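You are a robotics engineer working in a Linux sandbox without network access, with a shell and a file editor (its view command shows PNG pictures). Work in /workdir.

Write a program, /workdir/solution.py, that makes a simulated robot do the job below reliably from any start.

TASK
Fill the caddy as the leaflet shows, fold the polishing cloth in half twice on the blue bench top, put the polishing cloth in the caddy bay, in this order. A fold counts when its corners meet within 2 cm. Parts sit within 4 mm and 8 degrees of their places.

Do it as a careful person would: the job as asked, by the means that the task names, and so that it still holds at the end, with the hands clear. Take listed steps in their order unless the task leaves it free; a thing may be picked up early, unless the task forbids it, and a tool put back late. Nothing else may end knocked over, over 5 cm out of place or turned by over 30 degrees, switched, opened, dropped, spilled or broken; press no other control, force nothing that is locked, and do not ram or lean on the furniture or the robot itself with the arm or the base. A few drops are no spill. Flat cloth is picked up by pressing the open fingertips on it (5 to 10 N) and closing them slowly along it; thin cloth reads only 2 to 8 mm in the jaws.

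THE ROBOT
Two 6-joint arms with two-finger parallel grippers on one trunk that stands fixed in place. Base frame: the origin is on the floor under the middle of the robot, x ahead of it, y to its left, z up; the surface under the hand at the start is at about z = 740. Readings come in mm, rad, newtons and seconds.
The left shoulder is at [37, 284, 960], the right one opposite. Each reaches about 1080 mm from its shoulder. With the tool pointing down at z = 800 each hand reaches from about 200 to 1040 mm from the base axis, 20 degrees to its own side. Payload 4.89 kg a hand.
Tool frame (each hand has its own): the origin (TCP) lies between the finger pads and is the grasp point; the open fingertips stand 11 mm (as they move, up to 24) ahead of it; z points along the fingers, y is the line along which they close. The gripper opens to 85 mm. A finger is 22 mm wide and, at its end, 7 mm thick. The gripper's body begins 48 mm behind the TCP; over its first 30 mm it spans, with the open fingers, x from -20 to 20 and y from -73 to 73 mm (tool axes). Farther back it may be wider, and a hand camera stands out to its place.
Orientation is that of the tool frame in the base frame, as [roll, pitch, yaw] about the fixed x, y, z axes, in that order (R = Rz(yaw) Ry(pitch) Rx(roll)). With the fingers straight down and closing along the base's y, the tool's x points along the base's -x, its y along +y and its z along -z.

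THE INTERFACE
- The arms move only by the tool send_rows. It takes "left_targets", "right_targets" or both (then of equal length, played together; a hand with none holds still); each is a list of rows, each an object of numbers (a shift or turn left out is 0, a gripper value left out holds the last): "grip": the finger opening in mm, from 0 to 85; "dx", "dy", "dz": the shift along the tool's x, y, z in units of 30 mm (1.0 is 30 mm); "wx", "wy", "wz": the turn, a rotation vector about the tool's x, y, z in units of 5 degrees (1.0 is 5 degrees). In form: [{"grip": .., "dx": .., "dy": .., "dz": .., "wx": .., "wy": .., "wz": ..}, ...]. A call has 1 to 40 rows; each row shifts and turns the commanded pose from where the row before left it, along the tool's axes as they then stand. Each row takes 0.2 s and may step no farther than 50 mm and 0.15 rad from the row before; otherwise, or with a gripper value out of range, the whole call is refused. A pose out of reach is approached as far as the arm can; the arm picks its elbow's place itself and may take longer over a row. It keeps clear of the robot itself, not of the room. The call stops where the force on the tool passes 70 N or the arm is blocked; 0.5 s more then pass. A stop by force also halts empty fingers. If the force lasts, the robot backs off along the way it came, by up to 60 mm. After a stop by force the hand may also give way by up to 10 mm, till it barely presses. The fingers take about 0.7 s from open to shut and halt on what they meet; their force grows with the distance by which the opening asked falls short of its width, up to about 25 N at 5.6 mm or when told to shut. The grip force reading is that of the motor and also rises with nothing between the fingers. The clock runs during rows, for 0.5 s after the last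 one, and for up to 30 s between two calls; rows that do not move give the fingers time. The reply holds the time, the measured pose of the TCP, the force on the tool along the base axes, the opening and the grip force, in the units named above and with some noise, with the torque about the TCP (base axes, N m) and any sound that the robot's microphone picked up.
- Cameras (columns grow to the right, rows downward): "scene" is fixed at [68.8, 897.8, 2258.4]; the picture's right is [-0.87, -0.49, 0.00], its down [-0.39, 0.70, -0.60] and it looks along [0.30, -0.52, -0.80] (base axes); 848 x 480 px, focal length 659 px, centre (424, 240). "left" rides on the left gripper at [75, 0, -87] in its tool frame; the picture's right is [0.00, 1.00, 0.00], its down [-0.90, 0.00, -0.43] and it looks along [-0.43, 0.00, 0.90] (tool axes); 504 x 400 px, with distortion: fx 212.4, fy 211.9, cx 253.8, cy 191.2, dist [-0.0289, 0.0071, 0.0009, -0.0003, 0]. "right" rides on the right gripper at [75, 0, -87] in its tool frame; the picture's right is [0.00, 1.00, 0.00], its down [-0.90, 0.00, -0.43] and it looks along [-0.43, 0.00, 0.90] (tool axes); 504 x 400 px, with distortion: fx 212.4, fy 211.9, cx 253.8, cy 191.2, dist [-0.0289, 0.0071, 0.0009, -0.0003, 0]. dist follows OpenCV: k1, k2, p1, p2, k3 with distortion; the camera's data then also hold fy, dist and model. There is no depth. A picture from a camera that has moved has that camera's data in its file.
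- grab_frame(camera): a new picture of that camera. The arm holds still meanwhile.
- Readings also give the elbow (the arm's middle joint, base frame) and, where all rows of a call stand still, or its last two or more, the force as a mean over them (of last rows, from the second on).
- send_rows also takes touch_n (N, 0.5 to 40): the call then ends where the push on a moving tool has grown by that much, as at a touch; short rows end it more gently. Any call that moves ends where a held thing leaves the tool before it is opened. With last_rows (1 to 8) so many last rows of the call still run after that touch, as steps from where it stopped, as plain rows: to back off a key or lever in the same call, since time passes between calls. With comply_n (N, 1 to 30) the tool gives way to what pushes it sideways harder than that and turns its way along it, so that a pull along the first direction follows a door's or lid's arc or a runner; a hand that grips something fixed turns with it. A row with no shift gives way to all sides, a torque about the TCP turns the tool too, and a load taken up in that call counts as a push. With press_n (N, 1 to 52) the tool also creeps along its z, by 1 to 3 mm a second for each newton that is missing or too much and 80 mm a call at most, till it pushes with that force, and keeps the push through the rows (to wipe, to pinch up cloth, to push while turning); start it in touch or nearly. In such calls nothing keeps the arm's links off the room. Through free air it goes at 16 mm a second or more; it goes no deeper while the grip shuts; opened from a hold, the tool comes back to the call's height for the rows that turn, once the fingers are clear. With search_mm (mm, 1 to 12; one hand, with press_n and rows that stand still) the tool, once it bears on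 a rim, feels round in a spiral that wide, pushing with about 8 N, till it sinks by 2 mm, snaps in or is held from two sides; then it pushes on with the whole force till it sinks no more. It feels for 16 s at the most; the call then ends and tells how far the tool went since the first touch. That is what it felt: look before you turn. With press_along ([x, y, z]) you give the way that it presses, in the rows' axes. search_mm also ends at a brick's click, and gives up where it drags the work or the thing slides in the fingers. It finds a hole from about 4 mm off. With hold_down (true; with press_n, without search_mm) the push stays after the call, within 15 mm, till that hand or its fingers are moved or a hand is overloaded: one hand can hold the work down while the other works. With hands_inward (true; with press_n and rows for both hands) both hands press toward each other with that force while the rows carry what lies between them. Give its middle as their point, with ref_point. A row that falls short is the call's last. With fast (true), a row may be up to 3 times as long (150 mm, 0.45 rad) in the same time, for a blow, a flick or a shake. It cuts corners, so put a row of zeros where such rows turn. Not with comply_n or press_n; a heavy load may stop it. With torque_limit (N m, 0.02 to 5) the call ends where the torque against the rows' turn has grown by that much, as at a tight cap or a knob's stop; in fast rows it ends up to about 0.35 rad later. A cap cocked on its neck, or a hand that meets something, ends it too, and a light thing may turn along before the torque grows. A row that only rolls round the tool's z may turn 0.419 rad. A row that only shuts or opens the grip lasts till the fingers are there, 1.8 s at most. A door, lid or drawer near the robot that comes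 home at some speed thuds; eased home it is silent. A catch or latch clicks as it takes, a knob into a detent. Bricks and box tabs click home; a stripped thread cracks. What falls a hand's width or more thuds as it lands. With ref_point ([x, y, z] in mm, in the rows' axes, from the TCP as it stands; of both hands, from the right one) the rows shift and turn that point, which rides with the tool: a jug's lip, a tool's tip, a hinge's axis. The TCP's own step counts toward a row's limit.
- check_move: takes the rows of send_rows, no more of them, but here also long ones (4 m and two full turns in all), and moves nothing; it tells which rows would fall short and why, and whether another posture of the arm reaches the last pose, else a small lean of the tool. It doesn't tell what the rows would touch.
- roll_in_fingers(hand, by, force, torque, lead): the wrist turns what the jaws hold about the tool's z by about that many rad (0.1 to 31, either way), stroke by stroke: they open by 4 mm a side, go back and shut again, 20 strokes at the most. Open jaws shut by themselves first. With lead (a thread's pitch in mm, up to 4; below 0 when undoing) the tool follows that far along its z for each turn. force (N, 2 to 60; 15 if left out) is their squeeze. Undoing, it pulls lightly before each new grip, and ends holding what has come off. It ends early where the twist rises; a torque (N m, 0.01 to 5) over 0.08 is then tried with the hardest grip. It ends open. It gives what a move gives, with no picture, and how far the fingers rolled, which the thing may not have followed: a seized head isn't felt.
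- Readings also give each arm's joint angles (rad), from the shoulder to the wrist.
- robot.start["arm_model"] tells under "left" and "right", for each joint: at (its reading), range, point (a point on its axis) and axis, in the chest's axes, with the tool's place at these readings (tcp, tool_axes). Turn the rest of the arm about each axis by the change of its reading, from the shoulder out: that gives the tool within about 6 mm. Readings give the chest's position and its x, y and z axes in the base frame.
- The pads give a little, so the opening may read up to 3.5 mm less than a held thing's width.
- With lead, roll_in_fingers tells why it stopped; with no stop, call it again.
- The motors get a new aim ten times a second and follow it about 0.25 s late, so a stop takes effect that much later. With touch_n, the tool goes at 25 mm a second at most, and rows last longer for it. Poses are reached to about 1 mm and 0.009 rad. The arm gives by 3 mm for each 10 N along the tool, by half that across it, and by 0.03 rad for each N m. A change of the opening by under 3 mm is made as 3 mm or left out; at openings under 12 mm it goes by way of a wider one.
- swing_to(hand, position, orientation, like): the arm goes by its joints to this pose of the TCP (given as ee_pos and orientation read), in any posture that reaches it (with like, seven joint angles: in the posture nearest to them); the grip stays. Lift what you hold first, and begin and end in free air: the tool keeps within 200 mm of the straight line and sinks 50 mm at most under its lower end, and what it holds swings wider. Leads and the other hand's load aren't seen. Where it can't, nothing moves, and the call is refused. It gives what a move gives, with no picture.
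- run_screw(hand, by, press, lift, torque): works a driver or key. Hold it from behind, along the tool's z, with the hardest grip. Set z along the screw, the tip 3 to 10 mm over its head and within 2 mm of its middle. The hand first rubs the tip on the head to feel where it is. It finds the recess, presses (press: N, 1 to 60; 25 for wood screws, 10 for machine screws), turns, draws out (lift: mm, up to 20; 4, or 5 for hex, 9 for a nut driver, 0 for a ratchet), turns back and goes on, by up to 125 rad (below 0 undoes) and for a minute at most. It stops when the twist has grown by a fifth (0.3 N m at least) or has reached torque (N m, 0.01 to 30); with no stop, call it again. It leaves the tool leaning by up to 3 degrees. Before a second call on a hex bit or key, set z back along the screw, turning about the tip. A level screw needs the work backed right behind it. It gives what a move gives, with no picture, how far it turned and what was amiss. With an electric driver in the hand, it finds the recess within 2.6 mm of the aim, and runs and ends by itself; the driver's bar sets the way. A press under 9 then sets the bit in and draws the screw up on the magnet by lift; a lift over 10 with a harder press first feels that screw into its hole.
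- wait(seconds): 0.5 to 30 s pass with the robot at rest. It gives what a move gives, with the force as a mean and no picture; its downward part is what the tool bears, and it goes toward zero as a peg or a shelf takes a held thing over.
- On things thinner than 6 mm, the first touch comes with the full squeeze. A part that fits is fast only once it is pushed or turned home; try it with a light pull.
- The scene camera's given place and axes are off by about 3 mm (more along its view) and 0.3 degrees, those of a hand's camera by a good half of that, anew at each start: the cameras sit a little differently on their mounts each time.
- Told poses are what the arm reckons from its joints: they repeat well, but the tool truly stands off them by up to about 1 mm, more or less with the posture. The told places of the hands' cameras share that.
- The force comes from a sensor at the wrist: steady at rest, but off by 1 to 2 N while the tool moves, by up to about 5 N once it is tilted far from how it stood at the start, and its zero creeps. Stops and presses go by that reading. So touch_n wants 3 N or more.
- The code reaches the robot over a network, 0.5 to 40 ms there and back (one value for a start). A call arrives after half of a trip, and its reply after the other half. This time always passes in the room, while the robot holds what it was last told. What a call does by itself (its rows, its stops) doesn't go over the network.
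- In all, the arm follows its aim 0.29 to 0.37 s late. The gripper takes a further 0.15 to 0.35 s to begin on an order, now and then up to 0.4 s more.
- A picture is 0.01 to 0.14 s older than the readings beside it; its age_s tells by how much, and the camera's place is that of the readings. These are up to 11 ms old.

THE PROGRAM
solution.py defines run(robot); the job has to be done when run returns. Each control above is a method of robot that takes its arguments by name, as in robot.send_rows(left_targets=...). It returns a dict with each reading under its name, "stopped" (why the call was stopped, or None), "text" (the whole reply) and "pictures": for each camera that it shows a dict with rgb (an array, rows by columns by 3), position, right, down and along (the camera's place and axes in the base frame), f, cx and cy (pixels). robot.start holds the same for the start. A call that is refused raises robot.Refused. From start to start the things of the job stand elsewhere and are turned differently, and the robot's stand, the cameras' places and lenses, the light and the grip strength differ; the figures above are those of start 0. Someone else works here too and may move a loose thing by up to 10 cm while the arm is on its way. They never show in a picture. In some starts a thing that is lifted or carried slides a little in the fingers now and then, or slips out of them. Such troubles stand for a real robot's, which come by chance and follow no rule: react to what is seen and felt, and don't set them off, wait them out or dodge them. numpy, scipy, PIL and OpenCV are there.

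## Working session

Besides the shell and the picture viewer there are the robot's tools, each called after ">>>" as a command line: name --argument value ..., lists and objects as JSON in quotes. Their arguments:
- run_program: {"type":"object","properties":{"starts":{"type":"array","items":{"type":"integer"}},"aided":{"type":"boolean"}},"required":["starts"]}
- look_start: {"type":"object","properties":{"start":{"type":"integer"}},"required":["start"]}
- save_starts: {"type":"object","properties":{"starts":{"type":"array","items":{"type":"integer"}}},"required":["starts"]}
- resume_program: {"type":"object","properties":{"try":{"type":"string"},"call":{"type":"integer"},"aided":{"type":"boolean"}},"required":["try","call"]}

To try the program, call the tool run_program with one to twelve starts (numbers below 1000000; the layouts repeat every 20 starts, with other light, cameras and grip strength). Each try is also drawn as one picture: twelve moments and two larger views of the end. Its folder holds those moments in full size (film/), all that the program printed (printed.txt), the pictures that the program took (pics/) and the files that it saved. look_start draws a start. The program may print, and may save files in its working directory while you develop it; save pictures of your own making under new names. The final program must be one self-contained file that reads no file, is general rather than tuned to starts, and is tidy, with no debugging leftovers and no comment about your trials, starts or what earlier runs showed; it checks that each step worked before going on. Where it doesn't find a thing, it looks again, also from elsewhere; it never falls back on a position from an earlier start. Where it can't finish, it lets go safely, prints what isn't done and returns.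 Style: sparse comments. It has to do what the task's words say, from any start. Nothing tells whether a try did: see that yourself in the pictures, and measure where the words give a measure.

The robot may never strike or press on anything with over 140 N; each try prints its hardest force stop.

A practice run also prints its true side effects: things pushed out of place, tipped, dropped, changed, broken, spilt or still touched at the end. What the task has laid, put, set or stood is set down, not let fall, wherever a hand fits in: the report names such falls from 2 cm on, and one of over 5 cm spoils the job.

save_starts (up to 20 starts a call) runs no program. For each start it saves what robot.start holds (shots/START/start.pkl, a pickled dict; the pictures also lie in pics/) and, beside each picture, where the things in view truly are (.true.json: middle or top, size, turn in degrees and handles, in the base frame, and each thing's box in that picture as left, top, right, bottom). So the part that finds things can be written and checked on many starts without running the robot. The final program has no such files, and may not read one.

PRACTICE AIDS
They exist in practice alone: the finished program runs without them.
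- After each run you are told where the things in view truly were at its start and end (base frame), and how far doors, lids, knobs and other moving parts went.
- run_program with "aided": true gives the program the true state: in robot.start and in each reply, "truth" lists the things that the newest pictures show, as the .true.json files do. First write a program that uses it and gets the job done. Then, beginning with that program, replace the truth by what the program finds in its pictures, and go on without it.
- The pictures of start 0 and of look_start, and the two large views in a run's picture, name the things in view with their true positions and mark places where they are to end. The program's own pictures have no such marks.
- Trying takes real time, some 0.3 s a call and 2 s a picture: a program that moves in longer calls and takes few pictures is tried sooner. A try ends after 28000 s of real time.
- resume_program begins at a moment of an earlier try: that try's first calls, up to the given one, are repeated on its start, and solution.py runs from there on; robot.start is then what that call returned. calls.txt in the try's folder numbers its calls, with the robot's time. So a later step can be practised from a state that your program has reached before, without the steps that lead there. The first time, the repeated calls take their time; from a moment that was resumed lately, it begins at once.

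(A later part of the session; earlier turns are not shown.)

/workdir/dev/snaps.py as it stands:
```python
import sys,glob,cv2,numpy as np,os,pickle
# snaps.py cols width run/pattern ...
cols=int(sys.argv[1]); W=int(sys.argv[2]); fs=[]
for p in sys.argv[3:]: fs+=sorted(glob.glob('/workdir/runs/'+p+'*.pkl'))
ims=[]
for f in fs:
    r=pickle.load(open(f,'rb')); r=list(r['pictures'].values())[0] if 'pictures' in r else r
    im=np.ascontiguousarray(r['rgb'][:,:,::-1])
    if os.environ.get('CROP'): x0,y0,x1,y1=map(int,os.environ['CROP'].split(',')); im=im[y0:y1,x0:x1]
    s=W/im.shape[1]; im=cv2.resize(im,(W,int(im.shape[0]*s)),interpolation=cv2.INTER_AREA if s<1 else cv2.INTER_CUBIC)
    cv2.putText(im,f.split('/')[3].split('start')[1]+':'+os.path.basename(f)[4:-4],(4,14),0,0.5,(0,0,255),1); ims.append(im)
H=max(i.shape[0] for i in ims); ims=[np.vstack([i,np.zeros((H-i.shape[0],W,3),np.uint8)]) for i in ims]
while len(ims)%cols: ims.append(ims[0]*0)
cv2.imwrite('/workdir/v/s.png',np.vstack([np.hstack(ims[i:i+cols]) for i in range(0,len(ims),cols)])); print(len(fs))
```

>>> run_program --starts '[22,39,26,41,53]' --aided true

```text
start 22: the program ran to its end; ended at 179 s after 100 calls; force stops 0; side effects: none; picture: runs/029_start22/film.png
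truly, at the start (base frame, mm): grey caddy middle [754.0, -399.0, 755.0], turned 88.0 degrees; polish bottle middle [827.0, -137.0, 789.0], turned 21.0 degrees; felt dauber middle [794.0, 312.0, 772.0], turned 8.0 degrees; felt dauber middle [867.0, 311.0, 772.0], turned 19.0 degrees; hole gauge middle [715.0, -220.0, 771.0], turned -30.0 degrees; polishing cloth middle [750.0, 79.0, 741.0], its own corners [[620.0, 263.0, 741.0], [569.0, -51.0, 741.0], [879.0, -99.0, 741.0], [931.0, 209.0, 742.0]], 99% lying open; blue bench top top [820.0, 50.0, 740.0], turned 90.0 degrees; caddy bay top [786.0, -400.0, 744.0], turned -92.0 degrees
truly, at the end (base frame, mm): grey caddy middle [754.0, -399.0, 755.0], turned 88.0 degrees; polish bottle middle [630.0, -221.0, 789.0], turned 13.0 degrees; felt dauber middle [794.0, 312.0, 772.0], turned 8.0 degrees; felt dauber middle [867.0, 311.0, 772.0], turned 19.0 degrees; hole gauge middle [715.0, -220.0, 771.0], turned -30.0 degrees; polishing cloth middle [750.0, 79.0, 741.0], its own corners [[620.0, 263.0, 741.0], [569.0, -51.0, 741.0], [879.0, -99.0, 741.0], [931.0, 209.0, 742.0]], 99% lying open; blue bench top top [820.0, 50.0, 740.0], turned 90.0 degrees; caddy bay top [786.0, -400.0, 744.0], turned -92.0 degrees
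[17] pre [ 828.2 -137.6] None 0.00 ;   ! call 20 stopped in row 6 (right hand): the held thing left the tool; the commanded pose is now the measured one []
trouble: stopped in row 6 (right hand): the held thing left the tool; the commanded pose is now the measured one
[33] pre [ 832.4 -140.4] None 0.00 ;   ! call 36 stopped in row 5 (right hand): the held thing left the tool; the commanded pose is now the measured one []
trouble: stopped in row 5 (right hand): the held thing left the tool; the commanded pose is now the measured one
[49] pre [ 832.3 -133.8] None 0.00 ; [55] hover disagrees 0.32 
[59] hover disagrees 0.36 
[63] hover disagrees 0.30 
trouble: the caddy isn't where it was seen
  ! call 69 stopped in row 13 (right hand): the held thing left the tool; the commanded pose is now the measured one ['heard: thud']
trouble: stopped in row 13 (right hand): the held thing left the tool; the commanded pose is now the measured one
[84] pre [ 773.4 -172.4] 1.56 0.00 ; [88] set [ 625. -215.] 737.28 [-3,0,6] t0; [94] pre [ 626.6 -214.9] None 0.00 ;   ! call 97 stopped in row 5 (right hand): the held thing left the tool; the commanded pose is now the measured one []
trouble: stopped in row 5 (right hand): the held thing left the tool; the commanded pose is now the measured one
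not done: stand the polish bottle in its hole; stand the green dauber in its hole; stand the white dauber in its hole; stand the hole gauge in its hole; fold the cloth once; fold it again; put it in the bay

start 39: the program ran to its end; ended at 397 s after 180 calls; force stops 0; side effects: none; picture: runs/029_start39/film.png
truly, at the start (base frame, mm): grey caddy middle [564.0, -167.0, 755.0], turned -99.0 degrees; polish bottle middle [844.0, -149.0, 789.0], turned -124.0 degrees; felt dauber middle [785.0, 316.0, 772.0], turned -121.0 degrees; felt dauber middle [568.0, 418.0, 772.0], turned 7.0 degrees; hole gauge middle [760.0, -97.0, 771.0], turned -125.0 degrees; polishing cloth middle [566.0, 143.0, 741.0], its own corners [[446.0, 333.0, 741.0], [379.0, 22.0, 741.0], [686.0, -42.0, 741.0], [754.0, 263.0, 742.0]], 99% lying open; blue bench top top [720.0, 100.0, 740.0], turned 90.0 degrees; caddy bay top [532.0, -162.0, 744.0], turned 81.0 degrees; leaflet middle [953.0, 109.0, 873.0], turned -91.0 degrees
truly, at the end (base frame, mm): grey caddy middle [563.0, -161.0, 755.0], turned -100.0 degrees; polish bottle middle [676.0, -101.0, 793.0], turned -134.0 degrees; felt dauber middle [666.0, -160.0, 776.0], turned -41.0 degrees; felt dauber middle [657.0, -212.0, 776.0], turned 88.0 degrees; hole gauge middle [647.0, -262.0, 775.0], turned -61.0 degrees; polishing cloth middle [604.0, 134.0, 744.0], its own corners [[665.0, 46.0, 743.0], [661.0, 41.0, 743.0], [661.0, 45.0, 741.0], [662.0, 64.0, 749.0]], 26% lying open; blue bench top top [720.0, 100.0, 740.0], turned 90.0 degrees; caddy bay top [531.0, -155.0, 744.0], turned 80.0 degrees
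[17] pre [ 845.2 -149.9] None 0.00 ; [25] in 24.30 -0.10 [-1,0,16] t0; [33] pre [784.5 315.8] None 0.00 ; [37] set [770.   5.] 739.90 [-1,1,23] t0; [44] pre [771.9   5.1] None 0.00 ; [51] in -0.00 -0.00 [1,0,22] t0; [59] pre [567.7 418.4] None 0.00 ; [63] set [770.   5.] 739.80 [0,1,23] t0; [70] pre [771.5   4.8] None 0.00 ; [76] hover disagrees 0.36 
[80] hover disagrees 0.37 
[86] in 23.80 -0.00 [0,0,23] t0; [93] pre [762.3 -97.9] None 0.00 ; [99] hover disagrees 0.38 
[103] hover disagrees 0.26 
[107] hover disagrees 0.37 
trouble: the caddy isn't where it was seen
[117] set [ 660. -425.] 739.90 [2,1,22] t1; [124] pre [ 660.1 -426.4] None 0.02 ; [131] in 0.10 0.10 [0,0,23] t1; [139] cloth [[0,-2],[-1,-1],[2,-1],[-2,-1]] 1 
[140] no 30 -0.15 False 
[140] no 55 -0.15 False 
[140] no 5 -0.15 False 
[140] no 30 -0.05 False 
[140] no 30 -0.25 False 
[140] no 80 -0.15 False 
[140] no 55 -0.05 False 
[140] no 55 -0.25 False 
[140] no 5 -0.05 False 
[140] no 5 -0.25 False 
[140] no 30 0.05 False 
[140] no 30 -0.35 False 
[151] pinch [2.3, 2.3] 
[155] fold1 [346. 105.] -0.15 near [0,6] far [-2,5] hem [-2,-4,-8]
[157] strip 372.00 [5,-6] [-2,-5] [1,-1] 
[166] scooped 42 o2.3 jaw [[6,0,-32],[0,0,-13]]
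[172] laid far moved [4,-5] o2.3 jaw [[9,0,-32],[-3,1,-12]]
[174] fold2  a[4,-2,0,0] b[4,21,-2,2] z[3,9,3,1] S 24 top 762.0
[177] stack [162,158] [2,-6] a[4,-2,0,0] b[4,21,-2,2] z[3,9,3,1] S 24 top 762.0
[177] no False False 
[177] no True False 
[177] no False False 
[177] no True False 
[177] no False False 
[177] no True False 
[177] no False False 
[177] no True False 
[177] no False False 
[177] no True False 
[177] no False False 
[177] no True False 
[177] no False False 
[177] no True False 
[177] no False False 
[177] no True False 
[177] no False False 
[177] no True False 
[177] no True False 
[177] no True False 
[177] no True False 
[177] no True False 
[177] no True False 
[177] no True False 
[177] no False False 
[177] no True False 
[177] no False False 
[177] no True False 
[177] no False False 
[177] no True False 
trouble: the bay is out of reach
not done: put it in the bay

start 26: the program ran to its end; ended at 407 s after 191 calls; force stops 0; side effects: none; picture: runs/029_start26/film.png
truly, at the start (base frame, mm): grey caddy middle [447.0, -310.0, 755.0], turned -89.0 degrees; polish bottle middle [712.0, -260.0, 789.0], turned 13.0 degrees; felt dauber middle [549.0, 336.0, 772.0], turned 166.0 degrees; felt dauber middle [613.0, 240.0, 772.0], turned -86.0 degrees; hole gauge middle [621.0, -276.0, 771.0], turned -91.0 degrees; polishing cloth middle [553.0, 57.0, 741.0], its own corners [[442.0, 253.0, 741.0], [360.0, -55.0, 741.0], [664.0, -133.0, 741.0], [746.0, 168.0, 742.0]], 99% lying open; blue bench top top [620.0, 0.0, 740.0], turned 90.0 degrees; caddy bay top [414.0, -311.0, 744.0], turned 91.0 degrees; leaflet middle [851.0, 86.0, 873.0], turned -89.0 degrees
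truly, at the end (base frame, mm): grey caddy middle [448.0, -302.0, 755.0], turned -91.0 degrees; polish bottle middle [549.0, -226.0, 793.0], turned 43.0 degrees; felt dauber middle [550.0, -282.0, 776.0], turned 78.0 degrees; felt dauber middle [548.0, -337.0, 776.0], turned -86.0 degrees; hole gauge middle [548.0, -385.0, 775.0], turned 180.0 degrees; polishing cloth middle [501.0, 59.0, 744.0], its own corners [[567.0, -27.0, 744.0], [565.0, -28.0, 743.0], [565.0, -24.0, 741.0], [561.0, -17.0, 747.0]], 27% lying open; blue bench top top [620.0, 0.0, 740.0], turned 90.0 degrees; caddy bay top [415.0, -301.0, 744.0], turned 89.0 degrees
[17] pre [ 712.  -261.1] None 0.00 ; [24] in -0.10 -0.10 [-2,0,15] t0; [32] pre [549.4 339.1] None 0.00 ; [36] set [425. 325.] 740.00 [1,0,23] t0; [43] pre [423.1 325.2] None 0.00 ; [51] in 24.20 -0.50 [-1,0,23] t0; [58] pre [612.9 238.5] None 0.00 ; [65] in 0.10 0.10 [0,0,23] t0; [72] pre [ 621.  -276.8] None 0.00 ; [78] hover disagrees 0.30 
[82] hover disagrees 0.27 
[86] hover disagrees 0.28 
trouble: the caddy isn't where it was seen
[96] set [ 660. -425.] 739.70 [-1,0,22] t0; [103] pre [ 660.8 -425.3] None 0.00 ; [109] hover disagrees 0.31 
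[113] hover disagrees 0.28 
[117] hover disagrees 0.26 
trouble: the caddy isn't where it was seen
[127] set [ 660. -425.] 740.00 [0,0,22] t0; [134] pre [ 659.6 -426.5] None 0.00 ; [142] in 24.40 -0.20 [-1,0,23] t0; [150] cloth [[0,-2],[-2,-1],[3,2],[-3,2]] 7 
[162] pinch [2.5, 2.5] 
[166] fold1 [246.  30.] -0.15 near [1,5] far [0,5] hem [-3,-2,-10]
[168] strip 270.00 [4,-7] [-2,-6] [-1,-2] 
[177] scooped 42 o2.8 jaw [[0,0,-36],[0,0,-25]]
[183] laid far moved [10,-1] o2.8 jaw [[3,-1,-36],[-2,0,-24]]
[185] fold2  a[2,-5,0,0] b[-1,8,-2,2] z[4,7,3,1] S 12 top 761.0
[188] stack [160,158] [0,-4] a[2,-5,0,0] b[-1,8,-2,2] z[4,7,3,1] S 12 top 761.0
[188] no True False 
[188] no True False 
[188] no True False 
[188] no True False 
[188] no True False 
[188] no True False 
[188] no True False 
[188] no True False 
[188] no True False 
[188] no True False 
[188] no True False 
[188] no True False 
[188] no True False 
[188] no True False 
[188] no True False 
[188] no True False 
[188] no True False 
[188] no True False 
[188] no False False 
[188] no False False 
[188] no False False 
[188] no False False 
[188] no False False 
[188] no False False 
[188] no True False 
[188] no True False 
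[188] no True False 
[188] no True False 
[188] no True False 
[188] no True False 
trouble: the bay is out of reach
not done: put it in the bay

start 41: the program ran to its end; ended at 295 s after 135 calls; force stops 0; side effects: none; picture: runs/029_start41/film.png
truly, at the start (base frame, mm): grey caddy middle [595.0, -242.0, 755.0], turned 90.0 degrees; polish bottle middle [866.0, -219.0, 789.0], turned -121.0 degrees; felt dauber middle [648.0, 289.0, 772.0], turned 149.0 degrees; felt dauber middle [473.0, 336.0, 772.0], turned -162.0 degrees; hole gauge middle [878.0, -306.0, 771.0], turned -102.0 degrees; polishing cloth middle [689.0, 65.0, 741.0], its own corners [[569.0, 255.0, 741.0], [502.0, -56.0, 741.0], [809.0, -120.0, 741.0], [877.0, 185.0, 742.0]], 99% lying open; blue bench top top [770.0, 0.0, 740.0], turned 90.0 degrees; caddy bay top [627.0, -242.0, 744.0], turned -90.0 degrees
truly, at the end (base frame, mm): grey caddy middle [595.0, -242.0, 755.0], turned 90.0 degrees; polish bottle middle [494.0, -318.0, 793.0], turned -105.0 degrees; felt dauber middle [494.0, -261.0, 776.0], turned 74.0 degrees; felt dauber middle [495.0, -207.0, 776.0], turned -163.0 degrees; hole gauge middle [494.0, -158.0, 775.0], turned -102.0 degrees; polishing cloth middle [652.0, 61.0, 744.0], its own corners [[718.0, -24.0, 744.0], [716.0, -27.0, 743.0], [716.0, -23.0, 741.0], [710.0, -20.0, 747.0]], 27% lying open; blue bench top top [770.0, 0.0, 740.0], turned 90.0 degrees; caddy bay top [628.0, -242.0, 744.0], turned -90.0 degrees
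[17] pre [ 865.  -218.3] None 0.00 ; [23] hover disagrees 0.31 
[27] hover disagrees 0.36 
[32] in -0.40 -0.40 [0,0,16] t0; [40] pre [650.9 287.8] None 0.00 ; [44] set [500. 255.] 740.00 [2,0,23] t0; [51] pre [497.  255.4] None 0.00 ; [58] in 0.20 0.20 [-1,0,23] t0; [65] pre [472.3 336.8] None 0.00 ; [72] in -0.20 -0.20 [0,0,24] t0; [79] pre [ 877.4 -306. ] None 0.00 ; [86] in -0.30 -0.30 [-1,-1,23] t0; [94] cloth [[0,-1],[0,0],[3,0],[-2,0]] 4 
[106] pinch [2.3, 2.3] 
[110] fold1 [396.  30.] -0.15 near [1,4] far [0,4] hem [-2,-7,-8]
[112] strip 420.00 [2,-4] [-3,-3] [-1,-1] 
[121] scooped 42 o2.9 jaw [[3,0,-36],[2,1,-27]]
[127] laid far moved [7,-2] o2.9 jaw [[7,-1,-36],[-1,0,-26]]
[129] fold2  a[2,-7,0,0] b[1,4,-2,2] z[4,7,3,1] S 10 top 756.0
[132] stack [161,158] [0,-1] a[2,-7,0,0] b[1,4,-2,2] z[4,7,3,1] S 10 top 756.0
[132] no True False 
[132] no True False 
[132] no True False 
[132] no True False 
[132] no True False 
[132] no True False 
[132] no True False 
[132] no True False 
[132] no True False 
[132] no True False 
[132] no True False 
[132] no True False 
[132] no True False 
[132] no True False 
[132] no True False 
[132] no True False 
[132] no True False 
[132] no True False 
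[132] no True False 
[132] no True False 
[132] no True False 
[132] no True False 
[132] no True False 
[132] no True False 
[132] no True False 
[132] no True False 
[132] no True False 
[132] no True False 
[132] no True False 
[132] no True False 
trouble: the bay is out of reach
not done: put it in the bay

start 53: the program ran to its end; ended at 266 s after 127 calls; force stops 0; side effects: none; picture: runs/029_start53/film.png
truly, at the start (base frame, mm): grey caddy middle [558.0, -399.0, 755.0], turned 39.0 degrees; polish bottle middle [814.0, -302.0, 789.0], turned 77.0 degrees; felt dauber middle [646.0, 219.0, 772.0], turned -90.0 degrees; felt dauber middle [720.0, 272.0, 772.0], turned -116.0 degrees; hole gauge middle [790.0, -239.0, 771.0], turned -109.0 degrees; polishing cloth middle [604.0, 25.0, 741.0], its own corners [[479.0, 212.0, 741.0], [420.0, -101.0, 741.0], [729.0, -157.0, 741.0], [789.0, 150.0, 742.0]], 99% lying open; blue bench top top [720.0, -50.0, 740.0], turned 90.0 degrees; caddy bay top [579.0, -424.0, 744.0], turned -141.0 degrees; leaflet middle [949.0, -46.0, 873.0], turned -92.0 degrees
truly, at the end (base frame, mm): grey caddy middle [558.0, -399.0, 755.0], turned 39.0 degrees; polish bottle middle [435.0, -371.0, 793.0], turned 41.0 degrees; felt dauber middle [480.0, -333.0, 776.0], turned -19.0 degrees; felt dauber middle [521.0, -300.0, 776.0], turned -78.0 degrees; hole gauge middle [560.0, -269.0, 775.0], turned -114.0 degrees; polishing cloth middle [603.0, 56.0, 744.0], its own corners [[666.0, -32.0, 744.0], [664.0, -32.0, 743.0], [664.0, -28.0, 741.0], [661.0, -23.0, 747.0]], 26% lying open; blue bench top top [720.0, -50.0, 740.0], turned 90.0 degrees; caddy bay top [579.0, -424.0, 744.0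], turned -141.0 degrees
[17] pre [ 815.5 -302.5] None 0.00 ; [24] in 0.00 0.00 [1,0,16] t0; [31] pre [647.2 219.2] None 0.00 ; [38] in 1.10 1.10 [1,0,24] t0; [46] pre [720.4 270.3] None 0.00 ; [50] set [530. 270.] 739.60 [1,0,22] t0; [57] pre [530.7 270.7] None 0.00 ; [64] in 0.40 0.40 [1,1,24] t1; [71] pre [ 791.3 -238.9] None 0.00 ; [78] in 0.00 0.00 [1,0,21] t0; [86] cloth [[0,-2],[-2,-1],[1,1],[-2,0]] 4 
[98] pinch [3.0, 2.2] 
[102] fold1 [346.  30.] -0.15 near [2,3] far [-1,5] hem [-2,-6,-8]
[104] strip 372.00 [4,-4] [-1,-3] [0,1] 
[113] scooped 42 o3.0 jaw [[2,1,-35],[1,1,-25]]
[119] laid far moved [6,-3] o3.0 jaw [[6,0,-34],[-1,1,-25]]
[121] fold2  a[2,-4,0,0] b[-2,7,-2,2] z[4,7,3,1] S 11 top 757.0
[124] stack [161,159] [4,-3] a[2,-4,0,0] b[-2,7,-2,2] z[4,7,3,1] S 11 top 757.0
[124] no True False 
[124] no False False 
[124] no True False 
[124] no False False 
[124] no True False 
[124] no False False 
[124] no True False 
[124] no False False 
[124] no True False 
[124] no False False 
[124] no True False 
[124] no False False 
[124] no True False 
[124] no False False 
[124] no True False 
[124] no False False 
[124] no True False 
[124] no False False 
[124] no True False 
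[124] no True False 
[124] no True False 
[124] no True False 
[124] no True False 
[124] no True False 
[124] no True False 
[124] no False False 
[124] no True False 
[124] no False False 
[124] no True False 
[124] no False False 
trouble: the bay is out of reach
not done: put it in the bay
```

```bash
cd /workdir; python3 dev/snaps.py 4 504 '029_start39/snap157' '029_start39/snap166' '029_start39/snap169' '029_start39/snap177' '029_start41/snap112' '029_start41/snap121' '029_start41/snap124' '029_start41/snap132'
```

```text
8
```

View /workdir/v/s.png

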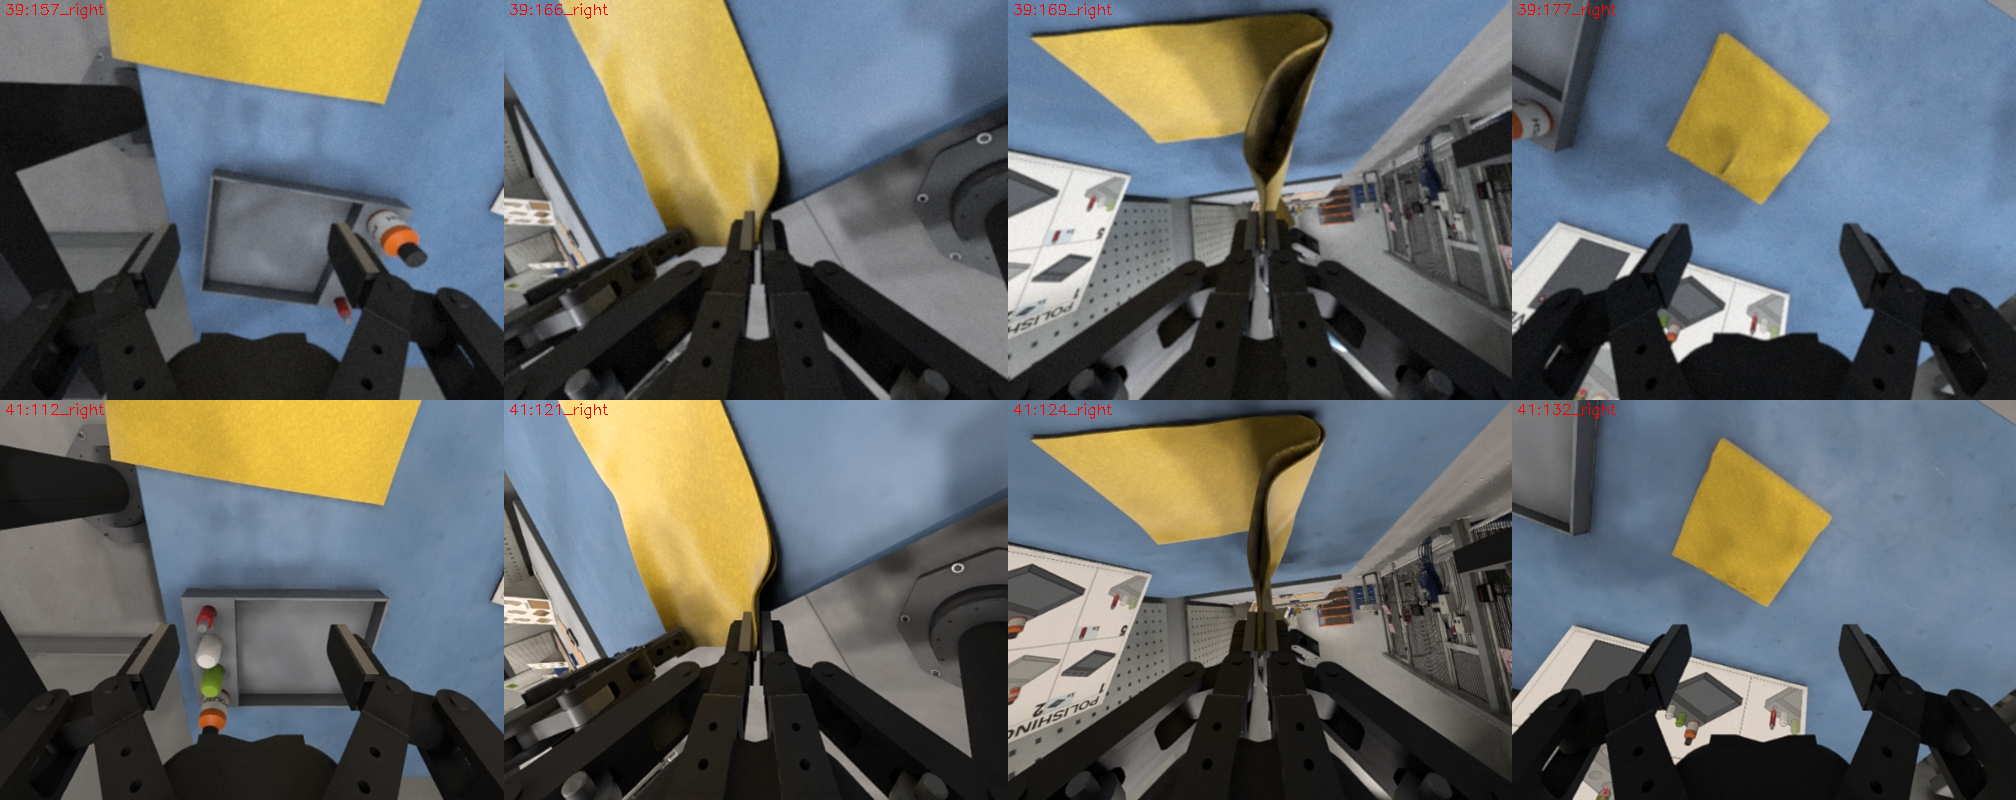

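```bash
cd /workdir; ls; wc -l src/*.py; cat build.sh; cat dev/dbg.py
```

```text
build.sh
dev
pics
runs
shots
solution.py
src
start0
v
  113 src/a_geom.py
  285 src/b_see.py
  129 src/c_arms.py
  133 src/d_bench.py
  158 src/e_parts.py
  291 src/f_cloth.py
   38 src/z_run.py
 1147 total
cd /workdir; cat src/[a-y]_*.py ${1:-src/z_run.py} dev/dbg.py > solution.py; python3 -c "import ast;ast.parse(open('solution.py').read())"

import pickle
np.set_printoptions(precision=1, suppress=True, linewidth=200)
class Spy:
    def __init__(s, robot): s.r, s.start, s.Refused, s.n, s.truth = robot, robot.start, robot.Refused, 0, {}; s.note(robot.start); s.calls = 0; s.state = robot.start
    def note(s, r):
        t = r.get("truth") or []
        if isinstance(t, dict): t = t["things"]
        for k in {x["name"] for x in t}: s.truth[k] = [x for x in t if x["name"] == k]
        return r
    def send_rows(s, **k):
        s.calls += 1; r = s.state = s.note(s.r.send_rows(**k))
        odd = [l[:170] for l in r["text"].split("\n") if "short" in l or "sound" in l or "heard" in l]
        if odd or (r["stopped"] and "as was asked" not in r["stopped"]): print(f"  ! call {s.calls}", (r["stopped"] or "")[:120], odd)
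        return r
    def check_move(s, **k):
        s.calls += 1; r = s.r.check_move(**k); s.why = [str(r[k])[:110] for k in r if "fall short" in k]; return r
    def grab_frame(s, camera):
        s.calls += 1; r = s.note(s.r.grab_frame(camera=camera)); s.n += 1
        pickle.dump({**r, "state": s.state, "known": dict(s.truth)}, open(f"snap{s.calls:03d}_{camera}.pkl", "wb")); return r
def fmt(a): return " ".join(f"{x:.2f}" if isinstance(x, float) else str(x) for x in a)
def ints(a): return str(np.round(a).astype(int).tolist()).replace(" ", "")
QUIET = set()
def own(): return np.array(SPY.truth["polishing cloth"][0]["own_corners"])
def DBG(tag, obj=None, hand=None, *a):
    extra = ""
    if tag in QUIET: return
    if isinstance(obj, Filling):
        p, R = obj.arms.pose(hand); T = SPY.truth.get("felt dauber" if "dauber" in obj.name else obj.name)
        if T and tag != "pre":
            t = min(T, key=lambda t: apart(t["centre"], p)); extra = f"{ints(R.T @ (t['centre'] - p))} t{t['tilt']}"
    if isinstance(obj, Folding) and SPY.truth:
        o = own()
        if tag == "cloth":
            m = np.mean(a[0], 0); SPY.idx = [int(np.argmin([apart(c, q) for q in o])) for c in m[[0, 3, 1, 2]]]
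            a = [ints(m[[0, 3, 1, 2]] - o[SPY.idx, :2]), int(np.abs(a[0][0] - a[0][1]).max())]
        else:
            o = o[getattr(SPY, "idx", slice(None))]; r = spun(o[:, :2] - o[2:, :2].mean(0), -obj.yaw)
            if tag == "fold1": extra = f"near {ints(r[1] - r[0])} far {ints(r[3] - r[2])} hem {ints(o[:2].mean(0) - at(obj.corner, 740))}"
            elif tag == "strip": a = [a[0], ints(a[1] - o[:2, :2].mean(0)), ints(a[2] - o[:2, :2].mean(0)), ints(a[3] - o[2:, :2].mean(0))]
            elif tag in ("scooped", "laid", "scooped4"):
                p, R = obj.arms.pose("right"); extra = f"o{obj.arms.opening('right')} jaw {ints((o[:4 if '4' in tag else 2] - p) @ R - [0, 0, 24])}"
                if tag == "laid": a = ["far moved", ints(spun(o[2:, :2].mean(0) - a[0], -obj.yaw))]
            else:
                if tag == "stack": a = [ints(a[0]), ints(a[1] - o[:, :2].mean(0))]
                extra = f"a{ints(r[:, 0])} b{ints(r[:, 1])} z{ints(o[:, 2] - 740)} S {max(np.linalg.norm(p - q) for p in o for q in o):.0f} top {SPY.truth['polishing cloth'][0]['top_z']}"
    elif tag == "cloth": a = []
    print(f"[{SPY.calls}] {tag}", fmt(a), extra, end="; " if isinstance(obj, Filling) else "\n")
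_run = run
def run(robot):
    global SPY
    SPY = Spy(robot)
    _run(SPY)
```

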